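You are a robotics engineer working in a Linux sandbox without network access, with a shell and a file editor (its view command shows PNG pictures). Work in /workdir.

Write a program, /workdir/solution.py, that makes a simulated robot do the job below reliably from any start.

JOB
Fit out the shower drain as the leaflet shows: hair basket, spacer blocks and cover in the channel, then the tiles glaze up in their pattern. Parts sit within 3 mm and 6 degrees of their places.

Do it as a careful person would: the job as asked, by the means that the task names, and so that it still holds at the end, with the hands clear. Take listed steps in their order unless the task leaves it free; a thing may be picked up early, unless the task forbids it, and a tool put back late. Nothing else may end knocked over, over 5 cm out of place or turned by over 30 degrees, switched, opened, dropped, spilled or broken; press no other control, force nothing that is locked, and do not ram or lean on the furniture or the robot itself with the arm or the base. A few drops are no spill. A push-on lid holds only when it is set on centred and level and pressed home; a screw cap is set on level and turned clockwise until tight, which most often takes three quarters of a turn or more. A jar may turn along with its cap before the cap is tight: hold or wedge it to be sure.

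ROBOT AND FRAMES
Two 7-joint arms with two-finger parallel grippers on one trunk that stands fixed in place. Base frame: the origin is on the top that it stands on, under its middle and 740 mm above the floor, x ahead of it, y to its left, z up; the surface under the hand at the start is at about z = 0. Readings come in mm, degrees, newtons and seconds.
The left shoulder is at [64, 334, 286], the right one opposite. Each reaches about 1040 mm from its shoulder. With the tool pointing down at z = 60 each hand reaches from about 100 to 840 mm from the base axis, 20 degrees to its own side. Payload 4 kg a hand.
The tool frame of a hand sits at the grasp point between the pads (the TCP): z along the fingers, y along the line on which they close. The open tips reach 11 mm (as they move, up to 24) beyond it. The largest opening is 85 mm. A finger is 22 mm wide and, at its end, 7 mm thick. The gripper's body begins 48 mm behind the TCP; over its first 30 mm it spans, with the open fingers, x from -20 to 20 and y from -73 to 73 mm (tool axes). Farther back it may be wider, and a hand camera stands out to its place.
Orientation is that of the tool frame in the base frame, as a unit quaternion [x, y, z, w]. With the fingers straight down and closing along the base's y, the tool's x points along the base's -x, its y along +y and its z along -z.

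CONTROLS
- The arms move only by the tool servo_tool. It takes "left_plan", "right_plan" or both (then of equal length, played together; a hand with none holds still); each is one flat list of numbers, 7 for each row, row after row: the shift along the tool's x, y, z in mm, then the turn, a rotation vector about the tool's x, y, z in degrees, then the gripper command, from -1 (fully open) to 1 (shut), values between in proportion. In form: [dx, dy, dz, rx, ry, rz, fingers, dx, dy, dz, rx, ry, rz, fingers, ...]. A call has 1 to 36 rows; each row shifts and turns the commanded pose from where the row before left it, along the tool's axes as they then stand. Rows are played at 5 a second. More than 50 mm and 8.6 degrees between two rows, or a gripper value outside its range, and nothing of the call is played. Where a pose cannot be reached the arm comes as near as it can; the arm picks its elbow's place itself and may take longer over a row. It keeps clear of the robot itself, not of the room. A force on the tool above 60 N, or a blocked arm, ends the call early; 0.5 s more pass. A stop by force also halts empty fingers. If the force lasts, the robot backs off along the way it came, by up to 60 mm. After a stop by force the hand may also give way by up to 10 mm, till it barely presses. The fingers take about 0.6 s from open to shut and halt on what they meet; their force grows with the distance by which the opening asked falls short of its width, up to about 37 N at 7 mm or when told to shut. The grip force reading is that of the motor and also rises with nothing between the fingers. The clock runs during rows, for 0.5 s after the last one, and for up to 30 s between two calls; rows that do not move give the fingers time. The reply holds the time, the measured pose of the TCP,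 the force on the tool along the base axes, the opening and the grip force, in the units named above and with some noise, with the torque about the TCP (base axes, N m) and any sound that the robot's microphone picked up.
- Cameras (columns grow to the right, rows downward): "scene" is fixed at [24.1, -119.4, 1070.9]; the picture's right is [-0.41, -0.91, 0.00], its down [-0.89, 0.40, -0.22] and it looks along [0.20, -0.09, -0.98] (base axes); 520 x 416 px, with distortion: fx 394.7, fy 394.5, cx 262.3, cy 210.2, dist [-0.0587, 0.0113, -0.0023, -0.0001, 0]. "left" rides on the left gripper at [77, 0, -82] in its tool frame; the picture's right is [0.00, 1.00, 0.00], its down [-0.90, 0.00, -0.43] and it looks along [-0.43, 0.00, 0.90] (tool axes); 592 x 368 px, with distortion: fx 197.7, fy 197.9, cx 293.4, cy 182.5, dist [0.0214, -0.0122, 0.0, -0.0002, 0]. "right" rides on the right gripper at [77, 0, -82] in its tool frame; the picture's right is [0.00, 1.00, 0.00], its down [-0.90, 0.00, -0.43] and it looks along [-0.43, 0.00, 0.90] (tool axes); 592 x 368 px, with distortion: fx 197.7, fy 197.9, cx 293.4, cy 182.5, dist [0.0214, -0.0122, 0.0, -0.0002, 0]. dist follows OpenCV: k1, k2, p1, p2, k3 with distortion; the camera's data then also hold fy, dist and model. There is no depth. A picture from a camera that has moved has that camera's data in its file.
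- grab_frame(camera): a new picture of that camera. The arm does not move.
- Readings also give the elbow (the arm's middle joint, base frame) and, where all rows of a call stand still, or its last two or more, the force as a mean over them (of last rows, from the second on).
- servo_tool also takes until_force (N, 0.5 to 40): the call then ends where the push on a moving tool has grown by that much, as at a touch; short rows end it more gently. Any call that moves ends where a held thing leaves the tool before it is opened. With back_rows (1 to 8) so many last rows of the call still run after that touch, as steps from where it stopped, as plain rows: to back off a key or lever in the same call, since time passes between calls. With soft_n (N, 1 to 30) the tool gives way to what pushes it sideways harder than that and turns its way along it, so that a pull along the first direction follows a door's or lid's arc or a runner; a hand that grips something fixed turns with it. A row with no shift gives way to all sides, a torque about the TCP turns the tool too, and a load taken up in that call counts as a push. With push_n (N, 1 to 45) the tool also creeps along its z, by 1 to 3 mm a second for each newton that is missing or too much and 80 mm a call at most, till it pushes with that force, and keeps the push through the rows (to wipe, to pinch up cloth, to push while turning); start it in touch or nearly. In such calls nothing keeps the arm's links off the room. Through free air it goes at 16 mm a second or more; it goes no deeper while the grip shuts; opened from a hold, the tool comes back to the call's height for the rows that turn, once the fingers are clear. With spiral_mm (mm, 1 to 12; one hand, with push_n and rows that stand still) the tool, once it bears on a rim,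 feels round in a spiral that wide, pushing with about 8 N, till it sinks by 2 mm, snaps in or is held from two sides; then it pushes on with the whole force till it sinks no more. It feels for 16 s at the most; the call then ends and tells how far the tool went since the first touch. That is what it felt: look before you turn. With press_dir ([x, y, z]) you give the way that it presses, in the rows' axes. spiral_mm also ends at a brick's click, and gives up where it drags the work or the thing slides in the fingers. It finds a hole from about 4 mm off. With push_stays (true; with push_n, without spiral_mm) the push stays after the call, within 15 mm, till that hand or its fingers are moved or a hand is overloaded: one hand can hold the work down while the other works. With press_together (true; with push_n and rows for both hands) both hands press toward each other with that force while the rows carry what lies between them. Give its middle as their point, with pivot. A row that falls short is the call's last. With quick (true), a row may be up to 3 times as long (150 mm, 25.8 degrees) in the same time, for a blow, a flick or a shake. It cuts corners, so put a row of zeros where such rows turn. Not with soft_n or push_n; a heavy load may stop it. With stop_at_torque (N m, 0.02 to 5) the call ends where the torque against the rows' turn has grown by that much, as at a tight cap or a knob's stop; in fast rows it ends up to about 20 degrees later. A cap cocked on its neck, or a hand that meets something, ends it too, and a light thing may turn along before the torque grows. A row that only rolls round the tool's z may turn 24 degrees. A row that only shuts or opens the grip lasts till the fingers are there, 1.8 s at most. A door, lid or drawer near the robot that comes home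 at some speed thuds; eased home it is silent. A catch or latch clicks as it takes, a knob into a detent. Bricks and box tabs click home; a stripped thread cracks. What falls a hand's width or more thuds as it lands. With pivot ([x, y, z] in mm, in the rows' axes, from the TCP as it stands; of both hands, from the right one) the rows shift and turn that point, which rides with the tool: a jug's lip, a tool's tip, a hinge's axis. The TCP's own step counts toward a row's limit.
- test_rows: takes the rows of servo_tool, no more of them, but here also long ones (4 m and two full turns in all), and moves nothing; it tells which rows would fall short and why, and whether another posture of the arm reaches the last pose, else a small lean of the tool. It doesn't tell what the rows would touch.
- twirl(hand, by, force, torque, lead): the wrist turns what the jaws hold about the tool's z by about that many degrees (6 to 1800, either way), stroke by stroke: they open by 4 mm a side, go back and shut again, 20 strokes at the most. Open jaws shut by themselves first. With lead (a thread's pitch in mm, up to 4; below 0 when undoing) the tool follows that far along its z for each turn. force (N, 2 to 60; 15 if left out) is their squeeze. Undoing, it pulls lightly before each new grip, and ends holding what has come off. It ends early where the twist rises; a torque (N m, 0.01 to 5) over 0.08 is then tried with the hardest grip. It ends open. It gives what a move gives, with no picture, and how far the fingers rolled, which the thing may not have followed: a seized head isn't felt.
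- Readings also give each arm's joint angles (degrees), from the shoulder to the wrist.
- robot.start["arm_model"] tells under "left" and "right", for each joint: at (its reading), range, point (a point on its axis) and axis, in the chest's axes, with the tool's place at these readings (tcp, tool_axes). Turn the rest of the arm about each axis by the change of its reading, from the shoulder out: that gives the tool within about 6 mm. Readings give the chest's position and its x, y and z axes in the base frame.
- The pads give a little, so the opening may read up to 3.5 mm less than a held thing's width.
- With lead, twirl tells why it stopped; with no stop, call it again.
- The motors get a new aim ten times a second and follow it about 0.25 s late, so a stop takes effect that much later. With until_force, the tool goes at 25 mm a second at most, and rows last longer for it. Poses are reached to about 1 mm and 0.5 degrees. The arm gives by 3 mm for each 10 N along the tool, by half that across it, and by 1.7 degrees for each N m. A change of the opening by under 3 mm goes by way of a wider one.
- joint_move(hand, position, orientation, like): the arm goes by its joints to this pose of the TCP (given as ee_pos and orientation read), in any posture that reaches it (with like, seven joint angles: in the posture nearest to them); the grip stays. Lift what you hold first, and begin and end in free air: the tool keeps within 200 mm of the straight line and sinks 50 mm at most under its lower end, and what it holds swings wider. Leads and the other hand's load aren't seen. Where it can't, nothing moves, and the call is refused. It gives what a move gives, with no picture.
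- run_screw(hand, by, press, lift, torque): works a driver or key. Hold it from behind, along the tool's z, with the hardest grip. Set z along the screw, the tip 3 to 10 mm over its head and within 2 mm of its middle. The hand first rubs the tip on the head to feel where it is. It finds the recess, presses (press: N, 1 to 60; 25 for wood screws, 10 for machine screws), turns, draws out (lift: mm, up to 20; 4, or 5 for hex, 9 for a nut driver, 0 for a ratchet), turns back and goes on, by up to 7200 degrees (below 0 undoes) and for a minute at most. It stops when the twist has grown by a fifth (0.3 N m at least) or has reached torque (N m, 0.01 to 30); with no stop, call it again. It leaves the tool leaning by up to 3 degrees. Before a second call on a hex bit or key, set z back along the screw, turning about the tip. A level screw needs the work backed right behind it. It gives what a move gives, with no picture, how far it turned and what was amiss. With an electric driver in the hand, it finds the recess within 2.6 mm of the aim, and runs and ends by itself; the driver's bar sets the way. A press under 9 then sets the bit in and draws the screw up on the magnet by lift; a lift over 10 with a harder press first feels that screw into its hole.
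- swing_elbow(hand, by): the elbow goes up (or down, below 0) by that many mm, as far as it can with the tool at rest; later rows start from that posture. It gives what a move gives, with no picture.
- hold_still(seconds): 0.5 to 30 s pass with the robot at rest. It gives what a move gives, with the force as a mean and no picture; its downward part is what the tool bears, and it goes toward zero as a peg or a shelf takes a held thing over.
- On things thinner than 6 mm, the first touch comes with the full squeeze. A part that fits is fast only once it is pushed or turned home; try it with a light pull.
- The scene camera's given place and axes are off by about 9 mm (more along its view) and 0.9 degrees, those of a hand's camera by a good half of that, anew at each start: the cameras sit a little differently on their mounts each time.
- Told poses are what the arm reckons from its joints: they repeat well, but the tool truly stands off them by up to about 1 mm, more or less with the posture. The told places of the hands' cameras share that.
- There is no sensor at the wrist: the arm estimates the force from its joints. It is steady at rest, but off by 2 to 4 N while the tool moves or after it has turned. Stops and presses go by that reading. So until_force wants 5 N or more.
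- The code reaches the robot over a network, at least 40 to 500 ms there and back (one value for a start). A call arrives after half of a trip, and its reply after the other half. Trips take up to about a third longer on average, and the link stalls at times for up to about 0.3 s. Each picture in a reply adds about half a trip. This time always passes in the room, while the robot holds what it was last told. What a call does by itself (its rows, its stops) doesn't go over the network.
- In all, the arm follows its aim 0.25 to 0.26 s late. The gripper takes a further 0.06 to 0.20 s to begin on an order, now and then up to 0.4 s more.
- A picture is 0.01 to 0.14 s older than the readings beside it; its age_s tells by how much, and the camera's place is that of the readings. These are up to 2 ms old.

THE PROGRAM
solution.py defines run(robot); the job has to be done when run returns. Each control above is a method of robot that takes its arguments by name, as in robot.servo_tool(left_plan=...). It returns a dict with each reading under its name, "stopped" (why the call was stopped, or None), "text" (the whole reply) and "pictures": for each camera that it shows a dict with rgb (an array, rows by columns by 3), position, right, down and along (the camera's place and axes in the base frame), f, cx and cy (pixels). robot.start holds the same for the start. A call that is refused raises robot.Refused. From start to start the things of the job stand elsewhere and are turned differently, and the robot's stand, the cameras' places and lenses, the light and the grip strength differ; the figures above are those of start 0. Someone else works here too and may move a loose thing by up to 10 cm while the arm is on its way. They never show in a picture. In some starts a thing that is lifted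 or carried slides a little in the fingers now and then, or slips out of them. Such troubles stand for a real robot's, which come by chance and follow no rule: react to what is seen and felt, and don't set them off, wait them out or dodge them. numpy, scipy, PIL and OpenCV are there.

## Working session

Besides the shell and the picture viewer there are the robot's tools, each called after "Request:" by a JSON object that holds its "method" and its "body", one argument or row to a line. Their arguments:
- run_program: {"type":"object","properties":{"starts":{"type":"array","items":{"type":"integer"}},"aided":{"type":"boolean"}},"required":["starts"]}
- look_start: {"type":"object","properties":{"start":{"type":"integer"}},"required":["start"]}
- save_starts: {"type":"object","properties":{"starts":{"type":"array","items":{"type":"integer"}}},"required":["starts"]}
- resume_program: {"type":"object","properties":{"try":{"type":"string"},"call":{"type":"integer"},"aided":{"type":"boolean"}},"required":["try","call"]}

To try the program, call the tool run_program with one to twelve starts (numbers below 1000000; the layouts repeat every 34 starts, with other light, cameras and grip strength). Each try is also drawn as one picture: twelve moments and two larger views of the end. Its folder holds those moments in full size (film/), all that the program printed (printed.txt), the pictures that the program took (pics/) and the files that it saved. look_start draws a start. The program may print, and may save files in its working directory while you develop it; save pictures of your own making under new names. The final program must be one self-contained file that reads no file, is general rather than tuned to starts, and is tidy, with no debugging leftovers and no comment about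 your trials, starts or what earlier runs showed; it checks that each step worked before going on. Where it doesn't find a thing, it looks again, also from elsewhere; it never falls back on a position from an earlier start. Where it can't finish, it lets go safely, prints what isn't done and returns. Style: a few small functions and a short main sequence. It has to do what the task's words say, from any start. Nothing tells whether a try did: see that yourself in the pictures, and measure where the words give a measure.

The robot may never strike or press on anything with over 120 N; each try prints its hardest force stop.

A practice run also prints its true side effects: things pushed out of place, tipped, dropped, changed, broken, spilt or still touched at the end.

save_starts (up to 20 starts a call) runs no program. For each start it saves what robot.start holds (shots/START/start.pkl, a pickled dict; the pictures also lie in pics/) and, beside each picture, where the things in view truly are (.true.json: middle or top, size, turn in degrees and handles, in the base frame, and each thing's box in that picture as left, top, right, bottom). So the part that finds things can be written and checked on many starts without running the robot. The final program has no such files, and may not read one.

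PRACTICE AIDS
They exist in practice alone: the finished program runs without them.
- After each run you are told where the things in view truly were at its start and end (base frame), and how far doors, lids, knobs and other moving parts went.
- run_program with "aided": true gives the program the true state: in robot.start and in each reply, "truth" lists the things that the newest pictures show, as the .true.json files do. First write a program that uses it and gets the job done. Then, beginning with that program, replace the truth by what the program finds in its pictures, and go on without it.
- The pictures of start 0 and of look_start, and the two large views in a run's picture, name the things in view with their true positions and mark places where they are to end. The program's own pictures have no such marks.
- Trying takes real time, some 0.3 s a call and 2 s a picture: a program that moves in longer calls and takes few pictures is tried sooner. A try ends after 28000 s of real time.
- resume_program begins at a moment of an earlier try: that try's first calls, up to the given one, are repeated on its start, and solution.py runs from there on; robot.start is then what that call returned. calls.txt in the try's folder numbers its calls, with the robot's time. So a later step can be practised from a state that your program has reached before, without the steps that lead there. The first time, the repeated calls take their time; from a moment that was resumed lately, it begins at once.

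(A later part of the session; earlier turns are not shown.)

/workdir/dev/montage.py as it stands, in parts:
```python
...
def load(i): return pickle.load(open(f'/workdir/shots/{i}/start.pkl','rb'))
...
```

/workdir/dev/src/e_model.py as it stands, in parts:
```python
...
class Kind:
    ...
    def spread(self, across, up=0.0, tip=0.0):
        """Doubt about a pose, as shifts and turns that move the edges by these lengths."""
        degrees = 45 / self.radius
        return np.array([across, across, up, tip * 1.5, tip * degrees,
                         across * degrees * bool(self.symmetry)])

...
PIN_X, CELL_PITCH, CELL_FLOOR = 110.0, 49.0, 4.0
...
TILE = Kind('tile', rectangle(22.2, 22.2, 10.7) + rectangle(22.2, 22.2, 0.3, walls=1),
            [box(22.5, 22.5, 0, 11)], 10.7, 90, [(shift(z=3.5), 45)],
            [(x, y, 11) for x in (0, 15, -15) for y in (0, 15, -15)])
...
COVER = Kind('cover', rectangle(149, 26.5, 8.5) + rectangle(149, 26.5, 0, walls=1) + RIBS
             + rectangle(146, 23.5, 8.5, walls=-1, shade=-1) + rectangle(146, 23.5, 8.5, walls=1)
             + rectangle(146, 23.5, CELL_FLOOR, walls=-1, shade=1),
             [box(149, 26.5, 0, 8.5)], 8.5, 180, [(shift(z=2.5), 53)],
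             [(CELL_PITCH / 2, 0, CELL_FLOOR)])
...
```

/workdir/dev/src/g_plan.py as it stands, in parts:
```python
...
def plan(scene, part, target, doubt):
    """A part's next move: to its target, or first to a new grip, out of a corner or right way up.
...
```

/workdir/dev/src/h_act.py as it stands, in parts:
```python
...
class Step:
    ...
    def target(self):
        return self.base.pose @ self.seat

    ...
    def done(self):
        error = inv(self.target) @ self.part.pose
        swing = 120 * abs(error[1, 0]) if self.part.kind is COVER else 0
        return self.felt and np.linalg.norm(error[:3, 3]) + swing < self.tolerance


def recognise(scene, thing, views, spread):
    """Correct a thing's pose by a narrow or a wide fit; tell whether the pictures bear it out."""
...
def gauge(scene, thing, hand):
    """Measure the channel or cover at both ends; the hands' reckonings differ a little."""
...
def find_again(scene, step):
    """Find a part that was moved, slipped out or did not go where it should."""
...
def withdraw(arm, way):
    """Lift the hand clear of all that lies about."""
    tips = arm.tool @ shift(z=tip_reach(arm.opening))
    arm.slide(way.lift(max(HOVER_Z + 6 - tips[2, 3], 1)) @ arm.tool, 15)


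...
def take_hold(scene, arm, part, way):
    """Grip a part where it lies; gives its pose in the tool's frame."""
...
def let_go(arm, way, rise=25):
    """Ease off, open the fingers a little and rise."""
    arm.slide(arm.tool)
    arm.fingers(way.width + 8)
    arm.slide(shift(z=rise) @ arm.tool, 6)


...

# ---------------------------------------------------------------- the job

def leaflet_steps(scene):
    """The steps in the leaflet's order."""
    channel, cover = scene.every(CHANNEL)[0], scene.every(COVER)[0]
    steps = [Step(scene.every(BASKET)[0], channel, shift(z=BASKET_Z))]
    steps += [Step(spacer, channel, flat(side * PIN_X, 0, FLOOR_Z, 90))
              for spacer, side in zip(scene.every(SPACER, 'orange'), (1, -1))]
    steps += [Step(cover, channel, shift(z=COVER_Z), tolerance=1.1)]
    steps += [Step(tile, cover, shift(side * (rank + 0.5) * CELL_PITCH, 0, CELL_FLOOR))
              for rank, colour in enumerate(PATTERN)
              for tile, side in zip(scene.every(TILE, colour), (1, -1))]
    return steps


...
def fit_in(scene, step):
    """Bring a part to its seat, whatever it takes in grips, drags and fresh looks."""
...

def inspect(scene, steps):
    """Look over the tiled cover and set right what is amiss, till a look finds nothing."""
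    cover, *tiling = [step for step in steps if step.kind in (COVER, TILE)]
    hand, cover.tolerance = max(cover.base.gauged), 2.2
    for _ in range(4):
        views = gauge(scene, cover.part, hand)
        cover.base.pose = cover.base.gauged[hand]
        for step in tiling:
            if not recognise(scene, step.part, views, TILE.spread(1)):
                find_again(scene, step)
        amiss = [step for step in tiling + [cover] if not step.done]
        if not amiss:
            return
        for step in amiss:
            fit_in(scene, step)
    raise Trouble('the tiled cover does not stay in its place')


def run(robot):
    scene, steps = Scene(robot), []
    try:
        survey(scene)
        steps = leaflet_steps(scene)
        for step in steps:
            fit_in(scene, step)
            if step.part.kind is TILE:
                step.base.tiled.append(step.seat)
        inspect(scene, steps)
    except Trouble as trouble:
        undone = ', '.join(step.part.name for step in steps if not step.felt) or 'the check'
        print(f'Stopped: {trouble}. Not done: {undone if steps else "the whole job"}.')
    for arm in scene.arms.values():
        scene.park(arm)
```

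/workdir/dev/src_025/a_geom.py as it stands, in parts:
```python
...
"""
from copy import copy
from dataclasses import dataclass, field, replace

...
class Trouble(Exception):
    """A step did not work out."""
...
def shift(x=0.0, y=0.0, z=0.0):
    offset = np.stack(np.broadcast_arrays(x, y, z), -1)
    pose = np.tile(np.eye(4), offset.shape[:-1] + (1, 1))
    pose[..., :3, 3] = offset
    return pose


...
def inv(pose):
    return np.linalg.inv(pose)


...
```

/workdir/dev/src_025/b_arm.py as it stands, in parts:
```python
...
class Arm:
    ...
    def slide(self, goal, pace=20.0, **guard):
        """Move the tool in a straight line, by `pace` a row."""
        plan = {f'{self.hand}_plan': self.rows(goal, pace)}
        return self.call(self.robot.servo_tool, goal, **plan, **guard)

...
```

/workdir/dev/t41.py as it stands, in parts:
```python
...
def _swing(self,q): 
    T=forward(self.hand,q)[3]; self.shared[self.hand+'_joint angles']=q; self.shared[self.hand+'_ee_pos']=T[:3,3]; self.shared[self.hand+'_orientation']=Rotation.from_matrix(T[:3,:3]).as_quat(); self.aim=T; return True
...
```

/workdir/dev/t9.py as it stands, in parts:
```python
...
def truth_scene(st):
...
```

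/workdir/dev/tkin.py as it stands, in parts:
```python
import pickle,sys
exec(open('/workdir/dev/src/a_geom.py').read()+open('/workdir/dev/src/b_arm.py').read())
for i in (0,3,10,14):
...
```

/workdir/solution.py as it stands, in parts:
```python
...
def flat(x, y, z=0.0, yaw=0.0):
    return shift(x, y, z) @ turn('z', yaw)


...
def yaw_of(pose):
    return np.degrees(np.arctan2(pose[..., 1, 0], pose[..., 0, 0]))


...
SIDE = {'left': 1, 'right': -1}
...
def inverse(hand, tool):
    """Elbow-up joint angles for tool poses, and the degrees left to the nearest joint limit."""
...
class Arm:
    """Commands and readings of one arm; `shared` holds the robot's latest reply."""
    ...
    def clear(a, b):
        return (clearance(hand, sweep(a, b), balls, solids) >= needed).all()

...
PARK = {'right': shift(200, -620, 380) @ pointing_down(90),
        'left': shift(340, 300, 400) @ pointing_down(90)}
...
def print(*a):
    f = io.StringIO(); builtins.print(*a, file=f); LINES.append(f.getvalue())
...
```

```bash
cd /workdir; python3 - <<'EOF'
def sub(f, a, b):
    s=open(f).read(); assert s.count(a)==1,(f,a,s.count(a)); open(f,'w').write(s.replace(a,b))
H='dev/src/h_act.py'
sub('dev/src/a_geom.py',"from copy import copy\n","from contextlib import suppress\nfrom copy import copy\n")
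sub(H,'''        swing = 120 * abs(error[1, 0]) if self.part.kind is COVER else 0
        return self.felt and np.linalg.norm(error[:3, 3]) + swing < self.tolerance
''','''        end_cell = 2.5 * CELL_PITCH * (self.kind is COVER)
        off = abs(error[:3, 3]) + (0, end_cell * abs(error[1, 0]), 0)
        return self.felt and np.linalg.norm(off) < self.tolerance
''')
sub(H,"tolerance=1.1)]","tolerance=1.0)]")
sub(H,'''# ---------------------------------------------------------------- the job
''','''def centre(scene, step):
    """Shift the tiled cover within the channel, lifting it too little for it to fall."""
    cover, way = step.part, plan(scene, step.part, step.target, 0)
    arm, stroke, before = scene.arms[way.hand], way.goal @ inv(way.start), cover.pose
    with suppress(Trouble):     # the next look tells whether it worked
        in_hand = take_hold(scene, arm, cover, way)
        goal = stroke @ cover.pose @ inv(in_hand)
        for tool in (shift(z=3) @ arm.tool, shift(z=3) @ goal, goal):
            arm.slide(tool, 1.5)
        let_go(arm, way)
    withdraw(arm, way)
    cover.pose, cover.gauged = stroke @ before, {}


# ---------------------------------------------------------------- the job
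''')
s=open(H).read(); a=s.index('def inspect('); b=s.index('def run(')
s=s[:a]+'''def inspect(scene, steps):
    """Look over the tiled cover and set right what is amiss, till a look finds nothing."""
    cover, *tiling = [step for step in steps if step.kind in (COVER, TILE)]
    hand = max(cover.base.gauged)
    for tolerance in (1.5, 1.6, 1.8, 2.1, 2.5):
        views = gauge(scene, cover.part, hand)
        cover.base.pose, cover.tolerance = cover.base.gauged[hand], tolerance
        for step in tiling:
            if not recognise(scene, step.part, views, TILE.spread(1)):
                find_again(scene, step)
        amiss = [step for step in tiling if not step.done]
        if cover.done and not amiss:
            return
        if not amiss:
            centre(scene, cover)
        for step in amiss:
            fit_in(scene, step)
    raise Trouble('the tiled cover does not stay in its place')


'''+s[b:]
open(H,'w').write(s)
EOF
grep -n "centre" dev/src/*.py | cut -c1-130
```

```text
dev/src/h_act.py:41:def look_round(scene, centre, sides, distances, hands=tuple(SIDE)):
dev/src/h_act.py:45:    tools = shift(*centre) @ pointing_down(yaw, tilt) @ shift(-30, 0, -distance)
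dev/src/h_act.py:345:def centre(scene, step):
dev/src/h_act.py:421:            centre(scene, cover)
```

```bash
cd /workdir; sed -i 's/^def centre(scene, step):/def centre_cover(scene, step):/; s/            centre(scene, cover)/            centre_cover(scene, cover)/; s/            arm.slide(tool, 1.5)/            arm.steer(tool, 1.5)/' dev/src/h_act.py; dev/build.sh
cat > dev/t62.py <<'EOF'
# dry run of inspect + centre_cover
src=open('/workdir/dev/t41.py').read(); sys_argv=__import__('sys').argv; sys_argv[1:]=['0']
exec(src.split("for st in (map")[0])
_sl=Arm.slide; PATH=[]
def sl(self,goal,pace=0,**k): PATH.append((self.hand[0],goal[:3,3].round(1).tolist(),round(float(yaw_of(goal)),1))); return _sl(self,goal)
Arm.slide=sl
for st in (0,3,6,10,14,20,15):
    sc=truth_scene(st); LOGS.clear()
    for h in SIDE: _swing(sc.arms[h],inverse(h,PARK[h])[0])
    steps=leaflet_steps(sc)
    for flip in (0,180):
        cover=steps[3]; cover.part.tiled=[]
        for s in steps:
            s.part.pose=s.target@(flat(1.8,.7,0,flip-.5) if s is cover else np.eye(4)); s.felt=True
            if s.kind is TILE: s.base.tiled.append(s.seat)
        cover.base.gauged={'left':cover.base.pose,'right':cover.base.pose}
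        PATH.clear(); t=time.time(); y0=yaw_of(cover.part.pose); inspect(sc,steps)
        print(st,flip,LOGS,'%.1f>%.1f'%(y0,yaw_of(cover.part.pose)),[s.done for s in steps].count(True),PATH[2:6] if st==0 else len(PATH),'%.0fs'%(time.time()-t))
EOF
python3 dev/t62.py; awk 'length>100' solution.py; python3 -m pyflakes solution.py 2>&1 | head
```

```text
1569 solution.py
0 0 [] 89.5>90.0 10 [('r', [294.3, -482.3, 84.6], -90.5), ('r', [294.3, -482.3, 87.6], -90.5), ('r', [295.0, -484.1, 87.6], -90.0), ('r', [295.0, -484.1, 84.6], -90.0)] 0s
0 180 [] -90.5>-90.0 10 [('r', [294.3, -482.3, 84.6], -90.5), ('r', [294.3, -482.3, 87.6], -90.5), ('r', [295.0, -484.1, 87.6], -90.0), ('r', [295.0, -484.1, 84.6], -90.0)] 0s
3 0 [] 89.5>90.0 10 9 0s
3 180 [] -90.5>-90.0 10 9 0s
6 0 [] 89.5>90.0 10 9 0s
6 180 [] -90.5>-90.0 10 9 0s
10 0 [] 89.5>90.0 10 9 0s
10 180 [] -90.5>-90.0 10 9 0s
14 0 [] 89.5>90.0 10 9 0s
14 180 [] -90.5>-90.0 10 9 0s
20 0 [] 89.5>90.0 10 9 0s
20 180 [] -90.5>-90.0 10 9 0s
15 0 [] 89.5>90.0 10 9 0s
15 180 [] -90.5>-90.0 10 9 0s
python3.13: No module named pyflakes
```

```bash
cd /workdir; cp solution.py dev/solution_027.py; grep -c "dev hooks" solution.py
```

```text
0
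```

Request:
{"method": "run_program", "body": {
  "starts": [5001,5004,5010,5011,5013,5014,5019,5022,5023,5025,5026,5028],
  "aided": false
}}

```text
start 5001: the program ran to its end; ended at 1017 s after 507 calls; force stops 0; side effects: none; picture: runs/027_start5001/film.png
truly, at the start (base frame, mm): hair basket middle [325.0, 124.0, 23.0], turned 60.0 degrees; spacer block middle [107.0, -35.0, 7.0], turned -180.0 degrees; spacer block middle [341.0, 43.0, 7.0], turned 91.0 degrees; drain cover middle [338.0, -194.0, 4.0], turned -91.0 degrees; blue mosaic tile middle [254.0, 162.0, 6.0], turned -77.0 degrees; white mosaic tile middle [98.0, 100.0, 6.0], turned 78.0 degrees; green mosaic tile middle [479.0, 169.0, 6.0], turned 178.0 degrees; green mosaic tile middle [64.0, -174.0, 6.0], turned 12.0 degrees; white mosaic tile middle [157.0, 216.0, 6.0], turned 121.0 degrees; blue mosaic tile middle [266.0, 32.0, 6.0], turned -13.0 degrees; drain leaflet middle [494.0, -93.0, 133.0], turned -90.0 degrees; jet leaflet middle [494.0, 437.0, 133.0], turned -90.0 degrees; seat ring middle [310.0, 507.0, 5.0], turned -90.0 degrees; retainer nut middle [310.0, 437.0, 11.0], turned -90.0 degrees; chrome trim ring middle [325.0, 347.0, 17.0], turned -90.0 degrees; hot tap middle [837.0, 645.0, 191.0], turned to 0.0 degrees (shut 0.0, open 85.0)
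truly, at the end (base frame, mm): spacer block middle [194.0, -293.0, 53.0], turned -90.0 degrees; drain cover middle [195.0, -184.0, 64.0], turned -90.0 degrees; blue mosaic tile middle [196.0, -61.0, 70.0], turned -90.0 degrees; white mosaic tile middle [194.0, -257.0, 70.0], turned 0.0 degrees; green mosaic tile middle [195.0, -159.0, 70.0], turned 179.0 degrees; green mosaic tile middle [196.0, -208.0, 70.0], turned 90.0 degrees; white mosaic tile middle [195.0, -111.0, 70.0], turned 180.0 degrees; blue mosaic tile middle [195.0, -306.0, 70.0], turned -1.0 degrees; jet leaflet middle [494.0, 437.0, 133.0], turned -90.0 degrees; tall trim bell middle [270.0, -705.0, 18.0], turned -90.0 degrees; chrome trim ring middle [325.0, 347.0, 17.0], turned -90.0 degrees; furred jet nozzle middle [240.0, 312.0, 18.0], turned -90.0 degrees; retainer nut middle [310.0, 437.0, 11.0], turned -90.0 degrees; base ring middle [270.0, -795.0, 4.0], turned -90.0 degrees; white jet nozzle middle [160.0, 312.0, 18.0], turned -90.0 degrees; red cartridge middle [420.0, -720.0, 35.0], turned -90.0 degrees
truly, parts that move: hot tap turns from 0 (shut) to 85 (open) degrees: 0 at the start, 0 to 0 on the way, 0 at the end; tap spout turns from 0 (shut) to 60 (open) degrees: 0 at the start, 0 to 0 on the way, 0 at the end

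start 5004: the program ran to its end; ended at 1201 s after 621 calls; force stops 0; side effects: none; picture: runs/027_start5004/film.png
truly, at the start (base frame, mm): hair basket middle [190.0, 60.0, 23.0], turned -19.0 degrees; spacer block middle [276.0, 96.0, 7.0], turned 90.0 degrees; spacer block middle [127.0, 129.0, 7.0], turned -7.0 degrees; drain cover middle [379.0, -269.0, 4.0], turned -93.0 degrees; blue mosaic tile middle [359.0, 38.0, 6.0], turned 75.0 degrees; white mosaic tile middle [144.0, -35.0, 6.0], turned 131.0 degrees; green mosaic tile middle [381.0, -65.0, 6.0], turned 87.0 degrees; green mosaic tile middle [226.0, -62.0, 6.0], turned -117.0 degrees; white mosaic tile middle [262.0, 14.0, 6.0], turned -90.0 degrees; blue mosaic tile middle [379.0, 130.0, 6.0], turned -33.0 degrees; drain leaflet middle [535.0, -151.0, 133.0], turned -88.0 degrees; jet leaflet middle [544.0, 337.0, 133.0], turned -90.0 degrees; chrome trim ring middle [375.0, 247.0, 17.0], turned -90.0 degrees; furred jet nozzle middle [290.0, 212.0, 18.0], turned -90.0 degrees; retainer nut middle [360.0, 337.0, 11.0], turned -90.0 degrees; white jet nozzle middle [210.0, 212.0, 18.0], turned -90.0 degrees
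truly, at the end (base frame, mm): spacer block middle [246.0, -174.0, 53.0], turned -90.0 degrees; drain cover middle [245.0, -283.0, 64.0], turned -90.0 degrees; blue mosaic tile middle [244.0, -160.0, 70.0], turned 90.0 degrees; white mosaic tile middle [245.0, -356.0, 70.0], turned -180.0 degrees; green mosaic tile middle [245.0, -259.0, 70.0], turned 90.0 degrees; green mosaic tile middle [244.0, -308.0, 70.0], turned -90.0 degrees; white mosaic tile middle [244.0, -210.0, 70.0], turned -90.0 degrees; blue mosaic tile middle [246.0, -406.0, 70.0], turned -90.0 degrees; jet leaflet middle [544.0, 337.0, 133.0], turned -90.0 degrees; chrome trim ring middle [375.0, 247.0, 17.0], turned -90.0 degrees; retainer nut middle [360.0, 337.0, 11.0], turned -90.0 degrees; furred jet nozzle middle [290.0, 212.0, 18.0], turned -90.0 degrees; seat ring middle [360.0, 407.0, 5.0], turned -90.0 degrees; white jet nozzle middle [210.0, 212.0, 18.0], turned -90.0 degrees; tall trim bell middle [320.0, -805.0, 18.0], turned -90.0 degrees; red scrap tray middle [240.0, 489.0, 13.0], turned -90.0 degrees

start 5010: the program ran to its end; ended at 942 s after 497 calls; force stops 0; side effects: none; picture: runs/027_start5010/film.png
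truly, at the start (base frame, mm): hair basket middle [42.0, -96.0, 23.0], turned -128.0 degrees; spacer block middle [412.0, -85.0, 7.0], turned -89.0 degrees; spacer block middle [288.0, -204.0, 7.0], turned 48.0 degrees; drain cover middle [410.0, -535.0, 4.0], turned 104.0 degrees; blue mosaic tile middle [364.0, -164.0, 6.0], turned -89.0 degrees; white mosaic tile middle [267.0, -86.0, 6.0], turned -82.0 degrees; green mosaic tile middle [387.0, -316.0, 6.0], turned 117.0 degrees; green mosaic tile middle [162.0, -210.0, 6.0], turned -38.0 degrees; white mosaic tile middle [428.0, -236.0, 6.0], turned -68.0 degrees; blue mosaic tile middle [445.0, -151.0, 6.0], turned 22.0 degrees; drain leaflet middle [594.0, -393.0, 133.0], turned -90.0 degrees; chrome trim ring middle [425.0, 47.0, 17.0], turned -90.0 degrees; jet leaflet middle [594.0, 137.0, 133.0], turned -90.0 degrees; furred jet nozzle middle [340.0, 12.0, 18.0], turned -90.0 degrees; retainer nut middle [410.0, 137.0, 11.0], turned -90.0 degrees; white jet nozzle middle [260.0, 12.0, 18.0], turned -90.0 degrees
truly, at the end (base frame, mm): spacer block middle [296.0, -373.0, 53.0], turned -90.0 degrees; drain cover middle [295.0, -484.0, 64.0], turned 90.0 degrees; blue mosaic tile middle [295.0, -606.0, 70.0], turned -180.0 degrees; white mosaic tile middle [296.0, -410.0, 70.0], turned 180.0 degrees; green mosaic tile middle [295.0, -509.0, 70.0], turned 0.0 degrees; green mosaic tile middle [295.0, -459.0, 70.0], turned -180.0 degrees; white mosaic tile middle [295.0, -558.0, 70.0], turned 180.0 degrees; blue mosaic tile middle [295.0, -362.0, 70.0], turned 0.0 degrees; red scrap tray middle [290.0, 289.0, 13.0], turned -90.0 degrees; seat ring middle [410.0, 207.0, 5.0], turned -90.0 degrees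; retainer nut middle [410.0, 137.0, 11.0], turned -90.0 degrees; jet leaflet middle [594.0, 137.0, 133.0], turned -90.0 degrees

start 5011: the program ran to its end; ended at 904 s after 490 calls; force stops 0; side effects: none; picture: runs/027_start5011/film.png
truly, at the start (base frame, mm): hair basket middle [88.0, -167.0, 23.0], turned 104.0 degrees; spacer block middle [181.0, -219.0, 7.0], turned -76.0 degrees; spacer block middle [202.0, -574.0, 7.0], turned -44.0 degrees; drain cover middle [424.0, -547.0, 4.0], turned 90.0 degrees; blue mosaic tile middle [390.0, -171.0, 6.0], turned 8.0 degrees; white mosaic tile middle [83.0, -83.0, 6.0], turned 10.0 degrees; green mosaic tile middle [433.0, -296.0, 6.0], turned 45.0 degrees; green mosaic tile middle [205.0, -290.0, 6.0], turned 13.0 degrees; white mosaic tile middle [398.0, -78.0, 6.0], turned 18.0 degrees; blue mosaic tile middle [313.0, -243.0, 6.0], turned 55.0 degrees; drain leaflet middle [588.0, -426.0, 133.0], turned -91.0 degrees; jet leaflet middle [594.0, 137.0, 133.0], turned -90.0 degrees; chrome trim ring middle [425.0, 47.0, 17.0], turned -90.0 degrees; furred jet nozzle middle [340.0, 12.0, 18.0], turned -90.0 degrees; retainer nut middle [410.0, 137.0, 11.0], turned -90.0 degrees; white jet nozzle middle [260.0, 12.0, 18.0], turned -90.0 degrees
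truly, at the end (base frame, mm): spacer block middle [296.0, -373.0, 53.0], turned -90.0 degrees; drain cover middle [295.0, -483.0, 64.0], turned 90.0 degrees; blue mosaic tile middle [295.0, -361.0, 70.0], turned 0.0 degrees; white mosaic tile middle [295.0, -557.0, 70.0], turned -90.0 degrees; green mosaic tile middle [294.0, -507.0, 70.0], turned 0.0 degrees; green mosaic tile middle [295.0, -458.0, 70.0], turned 0.0 degrees; white mosaic tile middle [295.0, -410.0, 70.0], turned -90.0 degrees; blue mosaic tile middle [294.0, -605.0, 70.0], turned -90.0 degrees; red scrap tray middle [290.0, 289.0, 13.0], turned -90.0 degrees; seat ring middle [410.0, 207.0, 5.0], turned -90.0 degrees; retainer nut middle [410.0, 137.0, 11.0], turned -90.0 degrees; jet leaflet middle [594.0, 137.0, 133.0], turned -90.0 degrees

start 5013: the program ran to its end; ended at 1174 s after 622 calls; force stops 0; side effects: none; picture: runs/027_start5013/film.png
truly, at the start (base frame, mm): hair basket middle [236.0, 12.0, 23.0], turned -180.0 degrees; spacer block middle [365.0, -28.0, 7.0], turned -58.0 degrees; spacer block middle [141.0, -215.0, 7.0], turned 145.0 degrees; drain cover middle [365.0, -302.0, 4.0], turned -96.0 degrees; blue mosaic tile middle [309.0, 82.0, 6.0], turned 23.0 degrees; white mosaic tile middle [129.0, 96.0, 6.0], turned -68.0 degrees; green mosaic tile middle [370.0, -104.0, 6.0], turned 37.0 degrees; green mosaic tile middle [105.0, -41.0, 6.0], turned 123.0 degrees; white mosaic tile middle [252.0, -100.0, 6.0], turned 117.0 degrees; blue mosaic tile middle [391.0, 67.0, 6.0], turned -42.0 degrees; drain leaflet middle [532.0, -262.0, 133.0], turned -88.0 degrees; jet leaflet middle [544.0, 287.0, 133.0], turned -90.0 degrees; chrome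 trim ring middle [375.0, 197.0, 17.0], turned -90.0 degrees; furred jet nozzle middle [290.0, 162.0, 18.0], turned -90.0 degrees
truly, at the end (base frame, mm): spacer block middle [245.0, -224.0, 53.0], turned -90.0 degrees; spacer block middle [245.0, -444.0, 53.0], turned 90.0 degrees; drain cover middle [245.0, -335.0, 64.0], turned -90.0 degrees; blue mosaic tile middle [245.0, -456.0, 70.0], turned -90.0 degrees; white mosaic tile middle [244.0, -407.0, 70.0], turned -180.0 degrees; green mosaic tile middle [245.0, -310.0, 70.0], turned 0.0 degrees; green mosaic tile middle [245.0, -359.0, 70.0], turned 180.0 degrees; white mosaic tile middle [246.0, -260.0, 70.0], turned 90.0 degrees; blue mosaic tile middle [246.0, -211.0, 70.0], turned -90.0 degrees; jet leaflet middle [544.0, 287.0, 133.0], turned -90.0 degrees; retainer nut middle [360.0, 287.0, 11.0], turned -90.0 degrees; chrome trim ring middle [375.0, 197.0, 17.0], turned -90.0 degrees; seat ring middle [360.0, 357.0, 5.0], turned -90.0 degrees; furred jet nozzle middle [290.0, 162.0, 18.0], turned -90.0 degrees; red scrap tray middle [240.0, 439.0, 13.0], turned -90.0 degrees; white jet nozzle middle [210.0, 162.0, 18.0], turned -90.0 degrees

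start 5014: the program ran to its end; ended at 1486 s after 662 calls; force stops 0; side effects: none; picture: runs/027_start5014/film.png
truly, at the start (base frame, mm): hair basket middle [255.0, 56.0, 23.0], turned -80.0 degrees; spacer block middle [234.0, -64.0, 7.0], turned -123.0 degrees; spacer block middle [235.0, -399.0, 7.0], turned -175.0 degrees; drain cover middle [406.0, -396.0, 4.0], turned -88.0 degrees; blue mosaic tile middle [387.0, -57.0, 6.0], turned -66.0 degrees; white mosaic tile middle [238.0, -139.0, 6.0], turned -38.0 degrees; green mosaic tile middle [172.0, -430.0, 6.0], turned -159.0 degrees; green mosaic tile middle [92.0, -120.0, 6.0], turned -40.0 degrees; white mosaic tile middle [350.0, -166.0, 6.0], turned 79.0 degrees; blue mosaic tile middle [397.0, 38.0, 6.0], turned -11.0 degrees; drain leaflet middle [567.0, -284.0, 133.0], turned -87.0 degrees; chrome trim ring middle [425.0, 147.0, 17.0], turned -90.0 degrees; furred jet nozzle middle [340.0, 112.0, 18.0], turned -90.0 degrees; white jet nozzle middle [260.0, 112.0, 18.0], turned -90.0 degrees; jet leaflet middle [594.0, 237.0, 133.0], turned -90.0 degrees; retainer nut middle [410.0, 237.0, 11.0], turned -90.0 degrees
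truly, at the end (base frame, mm): drain cover middle [296.0, -384.0, 64.0], turned -90.0 degrees; blue mosaic tile middle [296.0, -260.0, 70.0], turned 0.0 degrees; white mosaic tile middle [296.0, -457.0, 70.0], turned -180.0 degrees; green mosaic tile middle [296.0, -408.0, 70.0], turned -180.0 degrees; green mosaic tile middle [296.0, -360.0, 70.0], turned -90.0 degrees; white mosaic tile middle [296.0, -311.0, 70.0], turned -90.0 degrees; blue mosaic tile middle [296.0, -506.0, 70.0], turned -180.0 degrees; retainer nut middle [410.0, 237.0, 11.0], turned -90.0 degrees; seat ring middle [410.0, 307.0, 5.0], turned -90.0 degrees; red scrap tray middle [290.0, 389.0, 13.0], turned -90.0 degrees; jet leaflet middle [594.0, 237.0, 133.0], turned -90.0 degrees; chrome trim ring middle [425.0, 147.0, 17.0], turned -90.0 degrees; furred jet nozzle middle [340.0, 112.0, 18.0], turned -90.0 degrees; white jet nozzle middle [260.0, 112.0, 18.0], turned -90.0 degrees

start 5019: the program ran to its end; ended at 964 s after 498 calls; force stops 0; side effects: none; picture: runs/027_start5019/film.png
truly, at the start (base frame, mm): hair basket middle [121.0, -179.0, 23.0], turned -8.0 degrees; spacer block middle [212.0, -127.0, 7.0], turned 19.0 degrees; spacer block middle [205.0, -438.0, 7.0], turned 142.0 degrees; drain cover middle [413.0, -358.0, 4.0], turned -87.0 degrees; blue mosaic tile middle [105.0, 17.0, 6.0], turned 129.0 degrees; white mosaic tile middle [307.0, 8.0, 6.0], turned 66.0 degrees; green mosaic tile middle [445.0, -95.0, 6.0], turned -111.0 degrees; green mosaic tile middle [333.0, -120.0, 6.0], turned -101.0 degrees; white mosaic tile middle [524.0, -77.0, 6.0], turned -120.0 degrees; blue mosaic tile middle [405.0, -22.0, 6.0], turned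 -10.0 degrees; drain leaflet middle [577.0, -370.0, 133.0], turned -92.0 degrees; chrome trim ring middle [425.0, 147.0, 17.0], turned -90.0 degrees; furred jet nozzle middle [340.0, 112.0, 18.0], turned -90.0 degrees; jet leaflet middle [594.0, 237.0, 133.0], turned -90.0 degrees; white jet nozzle middle [260.0, 112.0, 18.0], turned -90.0 degrees
truly, at the end (base frame, mm): drain cover middle [296.0, -384.0, 64.0], turned -90.0 degrees; blue mosaic tile middle [296.0, -260.0, 70.0], turned -180.0 degrees; white mosaic tile middle [296.0, -311.0, 70.0], turned 0.0 degrees; green mosaic tile middle [297.0, -408.0, 70.0], turned 180.0 degrees; green mosaic tile middle [296.0, -360.0, 70.0], turned -90.0 degrees; white mosaic tile middle [296.0, -456.0, 70.0], turned -90.0 degrees; blue mosaic tile middle [296.0, -506.0, 70.0], turned -90.0 degrees; retainer nut middle [410.0, 237.0, 11.0], turned -90.0 degrees; seat ring middle [410.0, 307.0, 5.0], turned -90.0 degrees; red scrap tray middle [290.0, 389.0, 13.0], turned -90.0 degrees; jet leaflet middle [594.0, 237.0, 133.0], turned -90.0 degrees; chrome trim ring middle [425.0, 147.0, 17.0], turned -90.0 degrees; furred jet nozzle middle [340.0, 112.0, 18.0], turned -90.0 degrees; white jet nozzle middle [260.0, 112.0, 18.0], turned -90.0 degrees

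start 5022: the program ran to its end; ended at 1240 s after 545 calls; force stops 0; side effects: none; picture: runs/027_start5022/film.png
truly, at the start (base frame, mm): hair basket middle [381.0, 142.0, 23.0], turned 154.0 degrees; spacer block middle [220.0, -4.0, 7.0], turned 136.0 degrees; spacer block middle [157.0, 145.0, 7.0], turned 113.0 degrees; drain cover middle [357.0, -263.0, 4.0], turned -95.0 degrees; blue mosaic tile middle [303.0, 133.0, 6.0], turned -108.0 degrees; white mosaic tile middle [306.0, -16.0, 6.0], turned -85.0 degrees; green mosaic tile middle [380.0, -67.0, 6.0], turned -90.0 degrees; green mosaic tile middle [93.0, -87.0, 6.0], turned 24.0 degrees; white mosaic tile middle [135.0, 41.0, 6.0], turned 154.0 degrees; blue mosaic tile middle [367.0, 58.0, 6.0], turned 82.0 degrees; jet leaflet middle [544.0, 337.0, 133.0], turned -90.0 degrees; chrome trim ring middle [375.0, 247.0, 17.0], turned -90.0 degrees; drain leaflet middle [543.0, -230.0, 133.0], turned -89.0 degrees; retainer nut middle [360.0, 337.0, 11.0], turned -90.0 degrees; seat ring middle [360.0, 407.0, 5.0], turned -90.0 degrees; furred jet nozzle middle [290.0, 212.0, 18.0], turned -90.0 degrees
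truly, at the end (base frame, mm): spacer block middle [245.0, -174.0, 53.0], turned -90.0 degrees; spacer block middle [246.0, -393.0, 53.0], turned 90.0 degrees; drain cover middle [245.0, -283.0, 64.0], turned -90.0 degrees; blue mosaic tile middle [244.0, -405.0, 70.0], turned 89.0 degrees; white mosaic tile middle [246.0, -210.0, 70.0], turned -90.0 degrees; green mosaic tile middle [246.0, -259.0, 70.0], turned -90.0 degrees; green mosaic tile middle [245.0, -309.0, 70.0], turned 0.0 degrees; white mosaic tile middle [244.0, -357.0, 70.0], turned -91.0 degrees; blue mosaic tile middle [247.0, -160.0, 70.0], turned -1.0 degrees; jet leaflet middle [544.0, 337.0, 133.0], turned -90.0 degrees; chrome trim ring middle [375.0, 247.0, 17.0], turned -90.0 degrees; retainer nut middle [360.0, 337.0, 11.0], turned -90.0 degrees; furred jet nozzle middle [290.0, 212.0, 18.0], turned -90.0 degrees; seat ring middle [360.0, 407.0, 5.0], turned -90.0 degrees; white jet nozzle middle [210.0, 212.0, 18.0], turned -90.0 degrees; tall trim bell middle [320.0, -805.0, 18.0], turned -90.0 degrees

start 5023: the program ran to its end; ended at 1983 s after 977 calls; force stops 0; side effects: none; picture: runs/027_start5023/film.png
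truly, at the start (base frame, mm): hair basket middle [25.0, -147.0, 23.0], turned 50.0 degrees; spacer block middle [112.0, -100.0, 7.0], turned 158.0 degrees; spacer block middle [211.0, -212.0, 7.0], turned -59.0 degrees; drain cover middle [413.0, -403.0, 4.0], turned -85.0 degrees; blue mosaic tile middle [314.0, -108.0, 6.0], turned -92.0 degrees; white mosaic tile middle [267.0, 35.0, 6.0], turned -19.0 degrees; green mosaic tile middle [292.0, -36.0, 6.0], turned 180.0 degrees; green mosaic tile middle [162.0, -370.0, 6.0], turned 5.0 degrees; white mosaic tile middle [427.0, -191.0, 6.0], turned 155.0 degrees; blue mosaic tile middle [390.0, 19.0, 6.0], turned 20.0 degrees; chrome trim ring middle [425.0, 147.0, 17.0], turned -90.0 degrees; drain leaflet middle [591.0, -308.0, 133.0], turned -88.0 degrees; furred jet nozzle middle [340.0, 112.0, 18.0], turned -90.0 degrees; jet leaflet middle [594.0, 237.0, 133.0], turned -90.0 degrees; white jet nozzle middle [260.0, 112.0, 18.0], turned -90.0 degrees; retainer nut middle [410.0, 237.0, 11.0], turned -90.0 degrees
truly, at the end (base frame, mm): spacer block middle [296.0, -493.0, 53.0], turned -90.0 degrees; drain cover middle [295.0, -383.0, 64.0], turned -90.0 degrees; blue mosaic tile middle [296.0, -506.0, 70.0], turned -180.0 degrees; white mosaic tile middle [297.0, -311.0, 70.0], turned 180.0 degrees; green mosaic tile middle [296.0, -408.0, 70.0], turned 0.0 degrees; green mosaic tile middle [296.0, -359.0, 70.0], turned 90.0 degrees; white mosaic tile middle [296.0, -457.0, 70.0], turned 90.0 degrees; blue mosaic tile middle [297.0, -261.0, 70.0], turned 0.0 degrees; retainer nut middle [410.0, 237.0, 11.0], turned -90.0 degrees; seat ring middle [410.0, 307.0, 5.0], turned -90.0 degrees; jet leaflet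 middle [594.0, 237.0, 133.0], turned -90.0 degrees; chrome trim ring middle [425.0, 147.0, 17.0], turned -90.0 degrees; furred jet nozzle middle [340.0, 112.0, 18.0], turned -90.0 degrees; white jet nozzle middle [260.0, 112.0, 18.0], turned -90.0 degrees

start 5025: the program ran to its end; ended at 1122 s after 538 calls; force stops 0; side effects: none; picture: runs/027_start5025/film.png
truly, at the start (base frame, mm): hair basket middle [442.0, -288.0, 23.0], turned -162.0 degrees; spacer block middle [541.0, -136.0, 7.0], turned -147.0 degrees; spacer block middle [44.0, -183.0, 7.0], turned 142.0 degrees; drain cover middle [406.0, -494.0, 4.0], turned -83.0 degrees; blue mosaic tile middle [247.0, -59.0, 6.0], turned 43.0 degrees; white mosaic tile middle [127.0, -241.0, 6.0], turned 43.0 degrees; green mosaic tile middle [330.0, -130.0, 6.0], turned 100.0 degrees; green mosaic tile middle [409.0, -133.0, 6.0], turned 78.0 degrees; white mosaic tile middle [392.0, -208.0, 6.0], turned -60.0 degrees; blue mosaic tile middle [226.0, -186.0, 6.0], turned 25.0 degrees; drain leaflet middle [591.0, -403.0, 133.0], turned -89.0 degrees; jet leaflet middle [594.0, 137.0, 133.0], turned -90.0 degrees; chrome trim ring middle [425.0, 47.0, 17.0], turned -90.0 degrees; furred jet nozzle middle [340.0, 12.0, 18.0], turned -90.0 degrees; retainer nut middle [410.0, 137.0, 11.0], turned -90.0 degrees; white jet nozzle middle [260.0, 12.0, 18.0], turned -90.0 degrees
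truly, at the end (base frame, mm): spacer block middle [296.0, -373.0, 53.0], turned 90.0 degrees; drain cover middle [295.0, -484.0, 64.0], turned -90.0 degrees; blue mosaic tile middle [295.0, -606.0, 70.0], turned -90.0 degrees; white mosaic tile middle [296.0, -557.0, 70.0], turned -180.0 degrees; green mosaic tile middle [295.0, -508.0, 70.0], turned 1.0 degrees; green mosaic tile middle [296.0, -459.0, 70.0], turned -89.0 degrees; white mosaic tile middle [295.0, -410.0, 70.0], turned -180.0 degrees; blue mosaic tile middle [296.0, -361.0, 70.0], turned 0.0 degrees; red scrap tray middle [290.0, 289.0, 13.0], turned -90.0 degrees; seat ring middle [410.0, 207.0, 5.0], turned -90.0 degrees; retainer nut middle [410.0, 137.0, 11.0], turned -90.0 degrees; jet leaflet middle [594.0, 137.0, 133.0], turned -90.0 degrees

start 5026: the program ran to its end; ended at 1022 s after 515 calls; force stops 0; side effects: none; picture: runs/027_start5026/film.png
truly, at the start (base frame, mm): hair basket middle [229.0, -138.0, 23.0], turned 93.0 degrees; spacer block middle [381.0, -155.0, 7.0], turned 91.0 degrees; spacer block middle [365.0, -324.0, 7.0], turned -156.0 degrees; drain cover middle [441.0, -461.0, 4.0], turned -87.0 degrees; blue mosaic tile middle [323.0, -72.0, 6.0], turned -142.0 degrees; white mosaic tile middle [156.0, -272.0, 6.0], turned -123.0 degrees; green mosaic tile middle [445.0, -218.0, 6.0], turned -65.0 degrees; green mosaic tile middle [367.0, -223.0, 6.0], turned -116.0 degrees; white mosaic tile middle [294.0, -193.0, 6.0], turned 169.0 degrees; blue mosaic tile middle [63.0, -146.0, 6.0], turned -78.0 degrees; drain leaflet middle [594.0, -393.0, 133.0], turned -90.0 degrees; chrome trim ring middle [425.0, 47.0, 17.0], turned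 -90.0 degrees; jet leaflet middle [594.0, 137.0, 133.0], turned -90.0 degrees; furred jet nozzle middle [340.0, 12.0, 18.0], turned -90.0 degrees; retainer nut middle [410.0, 137.0, 11.0], turned -90.0 degrees; white jet nozzle middle [260.0, 12.0, 18.0], turned -90.0 degrees
truly, at the end (base frame, mm): spacer block middle [294.0, -373.0, 53.0], turned 90.0 degrees; drain cover middle [296.0, -483.0, 64.0], turned -90.0 degrees; blue mosaic tile middle [295.0, -605.0, 70.0], turned 90.0 degrees; white mosaic tile middle [296.0, -556.0, 70.0], turned 0.0 degrees; green mosaic tile middle [296.0, -459.0, 70.0], turned 180.0 degrees; green mosaic tile middle [295.0, -507.0, 70.0], turned 180.0 degrees; white mosaic tile middle [296.0, -410.0, 70.0], turned 90.0 degrees; blue mosaic tile middle [297.0, -361.0, 70.0], turned -90.0 degrees; retainer nut middle [410.0, 137.0, 11.0], turned -90.0 degrees; jet leaflet middle [594.0, 137.0, 133.0], turned -90.0 degrees

start 5028: the program ran to its end; ended at 1318 s after 675 calls; force stops 0; side effects: none; picture: runs/027_start5028/film.png
truly, at the start (base frame, mm): hair basket middle [215.0, 105.0, 23.0], turned -92.0 degrees; spacer block middle [242.0, 25.0, 7.0], turned 60.0 degrees; spacer block middle [120.0, -48.0, 7.0], turned -75.0 degrees; drain cover middle [367.0, -293.0, 4.0], turned -89.0 degrees; blue mosaic tile middle [77.0, -181.0, 6.0], turned 67.0 degrees; white mosaic tile middle [386.0, 70.0, 6.0], turned 36.0 degrees; green mosaic tile middle [479.0, 58.0, 6.0], turned -107.0 degrees; green mosaic tile middle [273.0, -54.0, 6.0], turned 81.0 degrees; white mosaic tile middle [287.0, 104.0, 6.0], turned -78.0 degrees; blue mosaic tile middle [380.0, -50.0, 6.0], turned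 108.0 degrees; drain leaflet middle [539.0, -202.0, 133.0], turned -89.0 degrees; furred jet nozzle middle [290.0, 212.0, 18.0], turned -90.0 degrees; chrome trim ring middle [375.0, 247.0, 17.0], turned -90.0 degrees; white jet nozzle middle [210.0, 212.0, 18.0], turned -90.0 degrees; jet leaflet middle [544.0, 337.0, 133.0], turned -90.0 degrees; retainer nut middle [360.0, 337.0, 11.0], turned -90.0 degrees
truly, at the end (base frame, mm): spacer block middle [246.0, -174.0, 53.0], turned 90.0 degrees; spacer block middle [246.0, -394.0, 53.0], turned -90.0 degrees; drain cover middle [244.0, -283.0, 64.0], turned -90.0 degrees; blue mosaic tile middle [244.0, -159.0, 70.0], turned 0.0 degrees; white mosaic tile middle [244.0, -356.0, 70.0], turned 0.0 degrees; green mosaic tile middle [244.0, -259.0, 70.0], turned 180.0 degrees; green mosaic tile middle [244.0, -308.0, 70.0], turned 90.0 degrees; white mosaic tile middle [244.0, -210.0, 70.0], turned -90.0 degrees; blue mosaic tile middle [244.0, -406.0, 70.0], turned -180.0 degrees; jet leaflet middle [544.0, 337.0, 133.0], turned -90.0 degrees; chrome trim ring middle [375.0, 247.0, 17.0], turned -90.0 degrees; retainer nut middle [360.0, 337.0, 11.0], turned -90.0 degrees; furred jet nozzle middle [290.0, 212.0, 18.0], turned -90.0 degrees; seat ring middle [360.0, 407.0, 5.0], turned -90.0 degrees; white jet nozzle middle [210.0, 212.0, 18.0], turned -90.0 degrees; tall trim bell middle [320.0, -805.0, 18.0], turned -90.0 degrees
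```

```bash
cd /workdir; cmp solution.py dev/solution_027.py && cmp solution.py runs/027_start5028/solution.py && echo same; wc -c runs/027_*/printed.txt | tail -13; cut -d' ' -f4- runs/027_*/calls.txt | sort | uniq -c | sort -rn | head; ls runs/027_start5023/film; ls runs/027_start5023/pics | wc -l
python3 - <<'EOF'
import numpy as np
R={5001:((195,-183),(195,-184),[(196,-61),(195,-111),(195,-159),(196,-208),(194,-257),(195,-306)]),
5004:((245,-283),(245,-283),[(244,-160),(244,-210),(245,-259),(244,-308),(245,-356),(246,-406)]),
5010:((295,-483),(295,-484),[(295,-362),(296,-410),(295,-459),(295,-509),(295,-558),(295,-606)]),
5011:((295,-483),(295,-483),[(295,-361),(295,-410),(295,-458),(294,-507),(295,-557),(294,-605)]),
5013:((245,-333),(245,-335),[(246,-211),(246,-260),(245,-310),(245,-359),(244,-407),(245,-456)]),
5014:((295,-383),(296,-384),[(296,-260),(296,-311),(296,-360),(296,-408),(296,-457),(296,-506)]),
5019:((295,-383),(296,-384),[(296,-260),(296,-311),(296,-360),(297,-408),(296,-456),(296,-506)]),
5022:((245,-283),(245,-283),[(247,-160),(246,-210),(246,-259),(245,-309),(244,-357),(244,-405)]),
5023:((295,-383),(295,-383),[(297,-261),(297,-311),(296,-359),(296,-408),(296,-457),(296,-506)]),
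5025:((295,-483),(295,-484),[(296,-361),(295,-410),(296,-459),(295,-508),(296,-557),(295,-606)]),
5026:((295,-483),(296,-483),[(297,-361),(296,-410),(296,-459),(295,-507),(296,-556),(295,-605)]),
5028:((245,-283),(244,-283),[(244,-159),(244,-210),(244,-259),(244,-308),(244,-356),(244,-406)])}
for s,(c,cv,t) in R.items():
    want=np.array(c)+np.c_[np.zeros(6),49*(2.5-np.arange(6))]
    print(s,'cover %.1f'%np.linalg.norm(np.subtract(cv,c)),'worst tile %.1f'%np.linalg.norm(t-want,axis=1).max())
EOF
```

```text
same
0 runs/027_start5001/printed.txt
0 runs/027_start5004/printed.txt
0 runs/027_start5010/printed.txt
0 runs/027_start5011/printed.txt
0 runs/027_start5013/printed.txt
0 runs/027_start5014/printed.txt
0 runs/027_start5019/printed.txt
0 runs/027_start5022/printed.txt
0 runs/027_start5023/printed.txt
0 runs/027_start5025/printed.txt
0 runs/027_start5026/printed.txt
0 runs/027_start5028/printed.txt
0 total
   3432 servo_tool
   2492 joint_move
   1095 grab_frame
    127 hold_still
00_0s.png
01_62s.png
02_123s.png
03_182s.png
04_285s.png
05_454s.png
06_707s.png
07_922s.png
08_1139s.png
09_1334s.png
10_1647s.png
11_1983s.png
280
5001 cover 1.0 worst tile 1.5
5004 cover 0.0 worst tile 1.1
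5010 cover 1.0 worst tile 1.5
5011 cover 0.0 worst tile 1.1
5013 cover 2.0 worst tile 1.5
5014 cover 1.4 worst tile 1.8
5019 cover 1.4 worst tile 2.1
5022 cover 0.0 worst tile 2.1
5023 cover 0.0 worst tile 2.5
5025 cover 1.0 worst tile 1.1
5026 cover 1.0 worst tile 2.1
5028 cover 1.0 worst tile 1.8
```

View /workdir/runs/027_start5023/film.png

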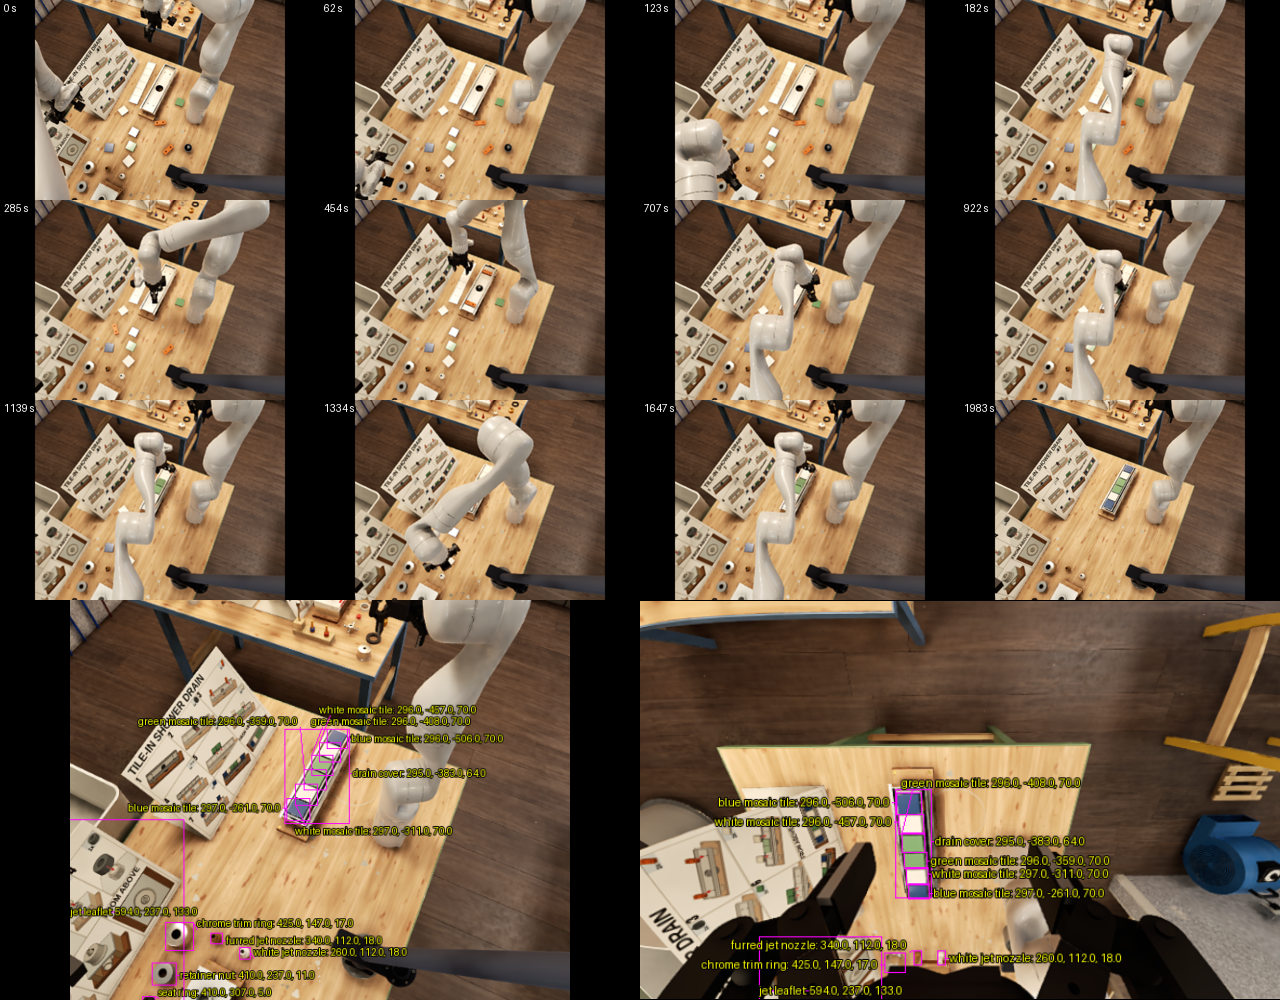

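```bash
cd /workdir; ls runs/027_start5023/pics | head -4; cat > dev/t63.py <<'EOF'
import glob,json,re,cv2,numpy as np
C={5001:(195,-183),5004:(245,-283),5010:(295,-483),5011:(295,-483),5013:(245,-333),5014:(295,-383),5019:(295,-383),5022:(245,-283),5023:(295,-383),5025:(295,-483),5026:(295,-483),5028:(245,-283)}
tiles=[]
for s,c in C.items():
    d=f'runs/027_start{s}'; best=(-1,None,None)
    for f in sorted(glob.glob(d+'/pics/*.png')):
        if 'scene' in f: continue
        j=json.load(open(f[:-4]+'.json')); j=j.get('camera',j) if isinstance(j.get('camera'),dict) else j
        im=cv2.imread(f); Y,X=np.meshgrid(np.arange(-170,170,.6),np.arange(-50,50,.6))
        P=np.stack([X+c[0],Y+c[1],0*X+58],-1)-j['position']; z=P@np.array(j['along'])
        if z.min()<20: continue
        u=j['cx']+j['f']*(P@np.array(j['right']))/z; v=j['cy']+j['f']*(P@np.array(j['down']))/z
        w=cv2.remap(im,np.float32(u),np.float32(v),cv2.INTER_LINEAR); b,g,r=np.moveaxis(w.astype(float),-1,0)
        o=(r>1.55*g)&(r>2.6*b)&(r>90)&(abs(X)<28)
        sc=min(o[abs(Y-110)<14].sum(),o[abs(Y+110)<14].sum())/(z.mean()**.3)
        if sc>best[0]: best=(sc,w,f)
    w=best[1].copy(); cv2.putText(w,f'{s} {best[2][-13:-4]}',(4,14),0,.5,(0,255,255),1); tiles.append(w)
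    seq=''.join({'servo_tool':'s','joint_move':'j','grab_frame':'G','hold_still':'H'}[l.split()[-1]] for l in open(d+'/calls.txt') if l.split()[-1] in('servo_tool','joint_move','grab_frame','hold_still'))
    hs=[(m.start(),len(m[0])) for m in re.finditer('H+',seq)]
    print(s,[(p,n,re.sub('j+','j',seq[p-48:p])) for p,n in hs[1:]])
cv2.imwrite('dev/a.png',np.vstack([np.hstack(tiles[i:i+2]) for i in range(0,12,2)]))
EOF
python3 dev/t63.py
```

```text
000_left.json
000_left.png
000_right.json
000_right.png
5001 []
5004 []
5010 []
5011 []
5013 [(283, 6, 'sssGsssssssssssssjGsGssssjsjsjGjsjGjsjG')]
5014 [(78, 1, 'jGjGjGHHHHHHjGjGjGjGjGjGjGjGjGjG'), (213, 12, 'GsjsjGjsjGjsjGjsjGsjsjsjGjsjGjsjG'), (405, 6, 'jGsssssssGsssssssssssssjGsGsjsjGjsjGjsjG')]
5019 []
5022 [(426, 6, 'ssssGsssssssssssssjGsGsssssjsjGjsjGjsjG')]
5023 [(313, 6, 'sjGjsjGjsjGsjGsGsssssjsjGjsjGjsjG'), (370, 6, 'jGjsjGjsjGsjGsGsssssjsjGjsjGjsjG'), (630, 6, 'sssssssssssssssssssssjssssssssjsjGjsjGjsjG')]
5025 []
5026 []
5028 [(538, 6, 'ssssssssssssssssssssssjssssssssjsjGjsjGjsjG')]
```

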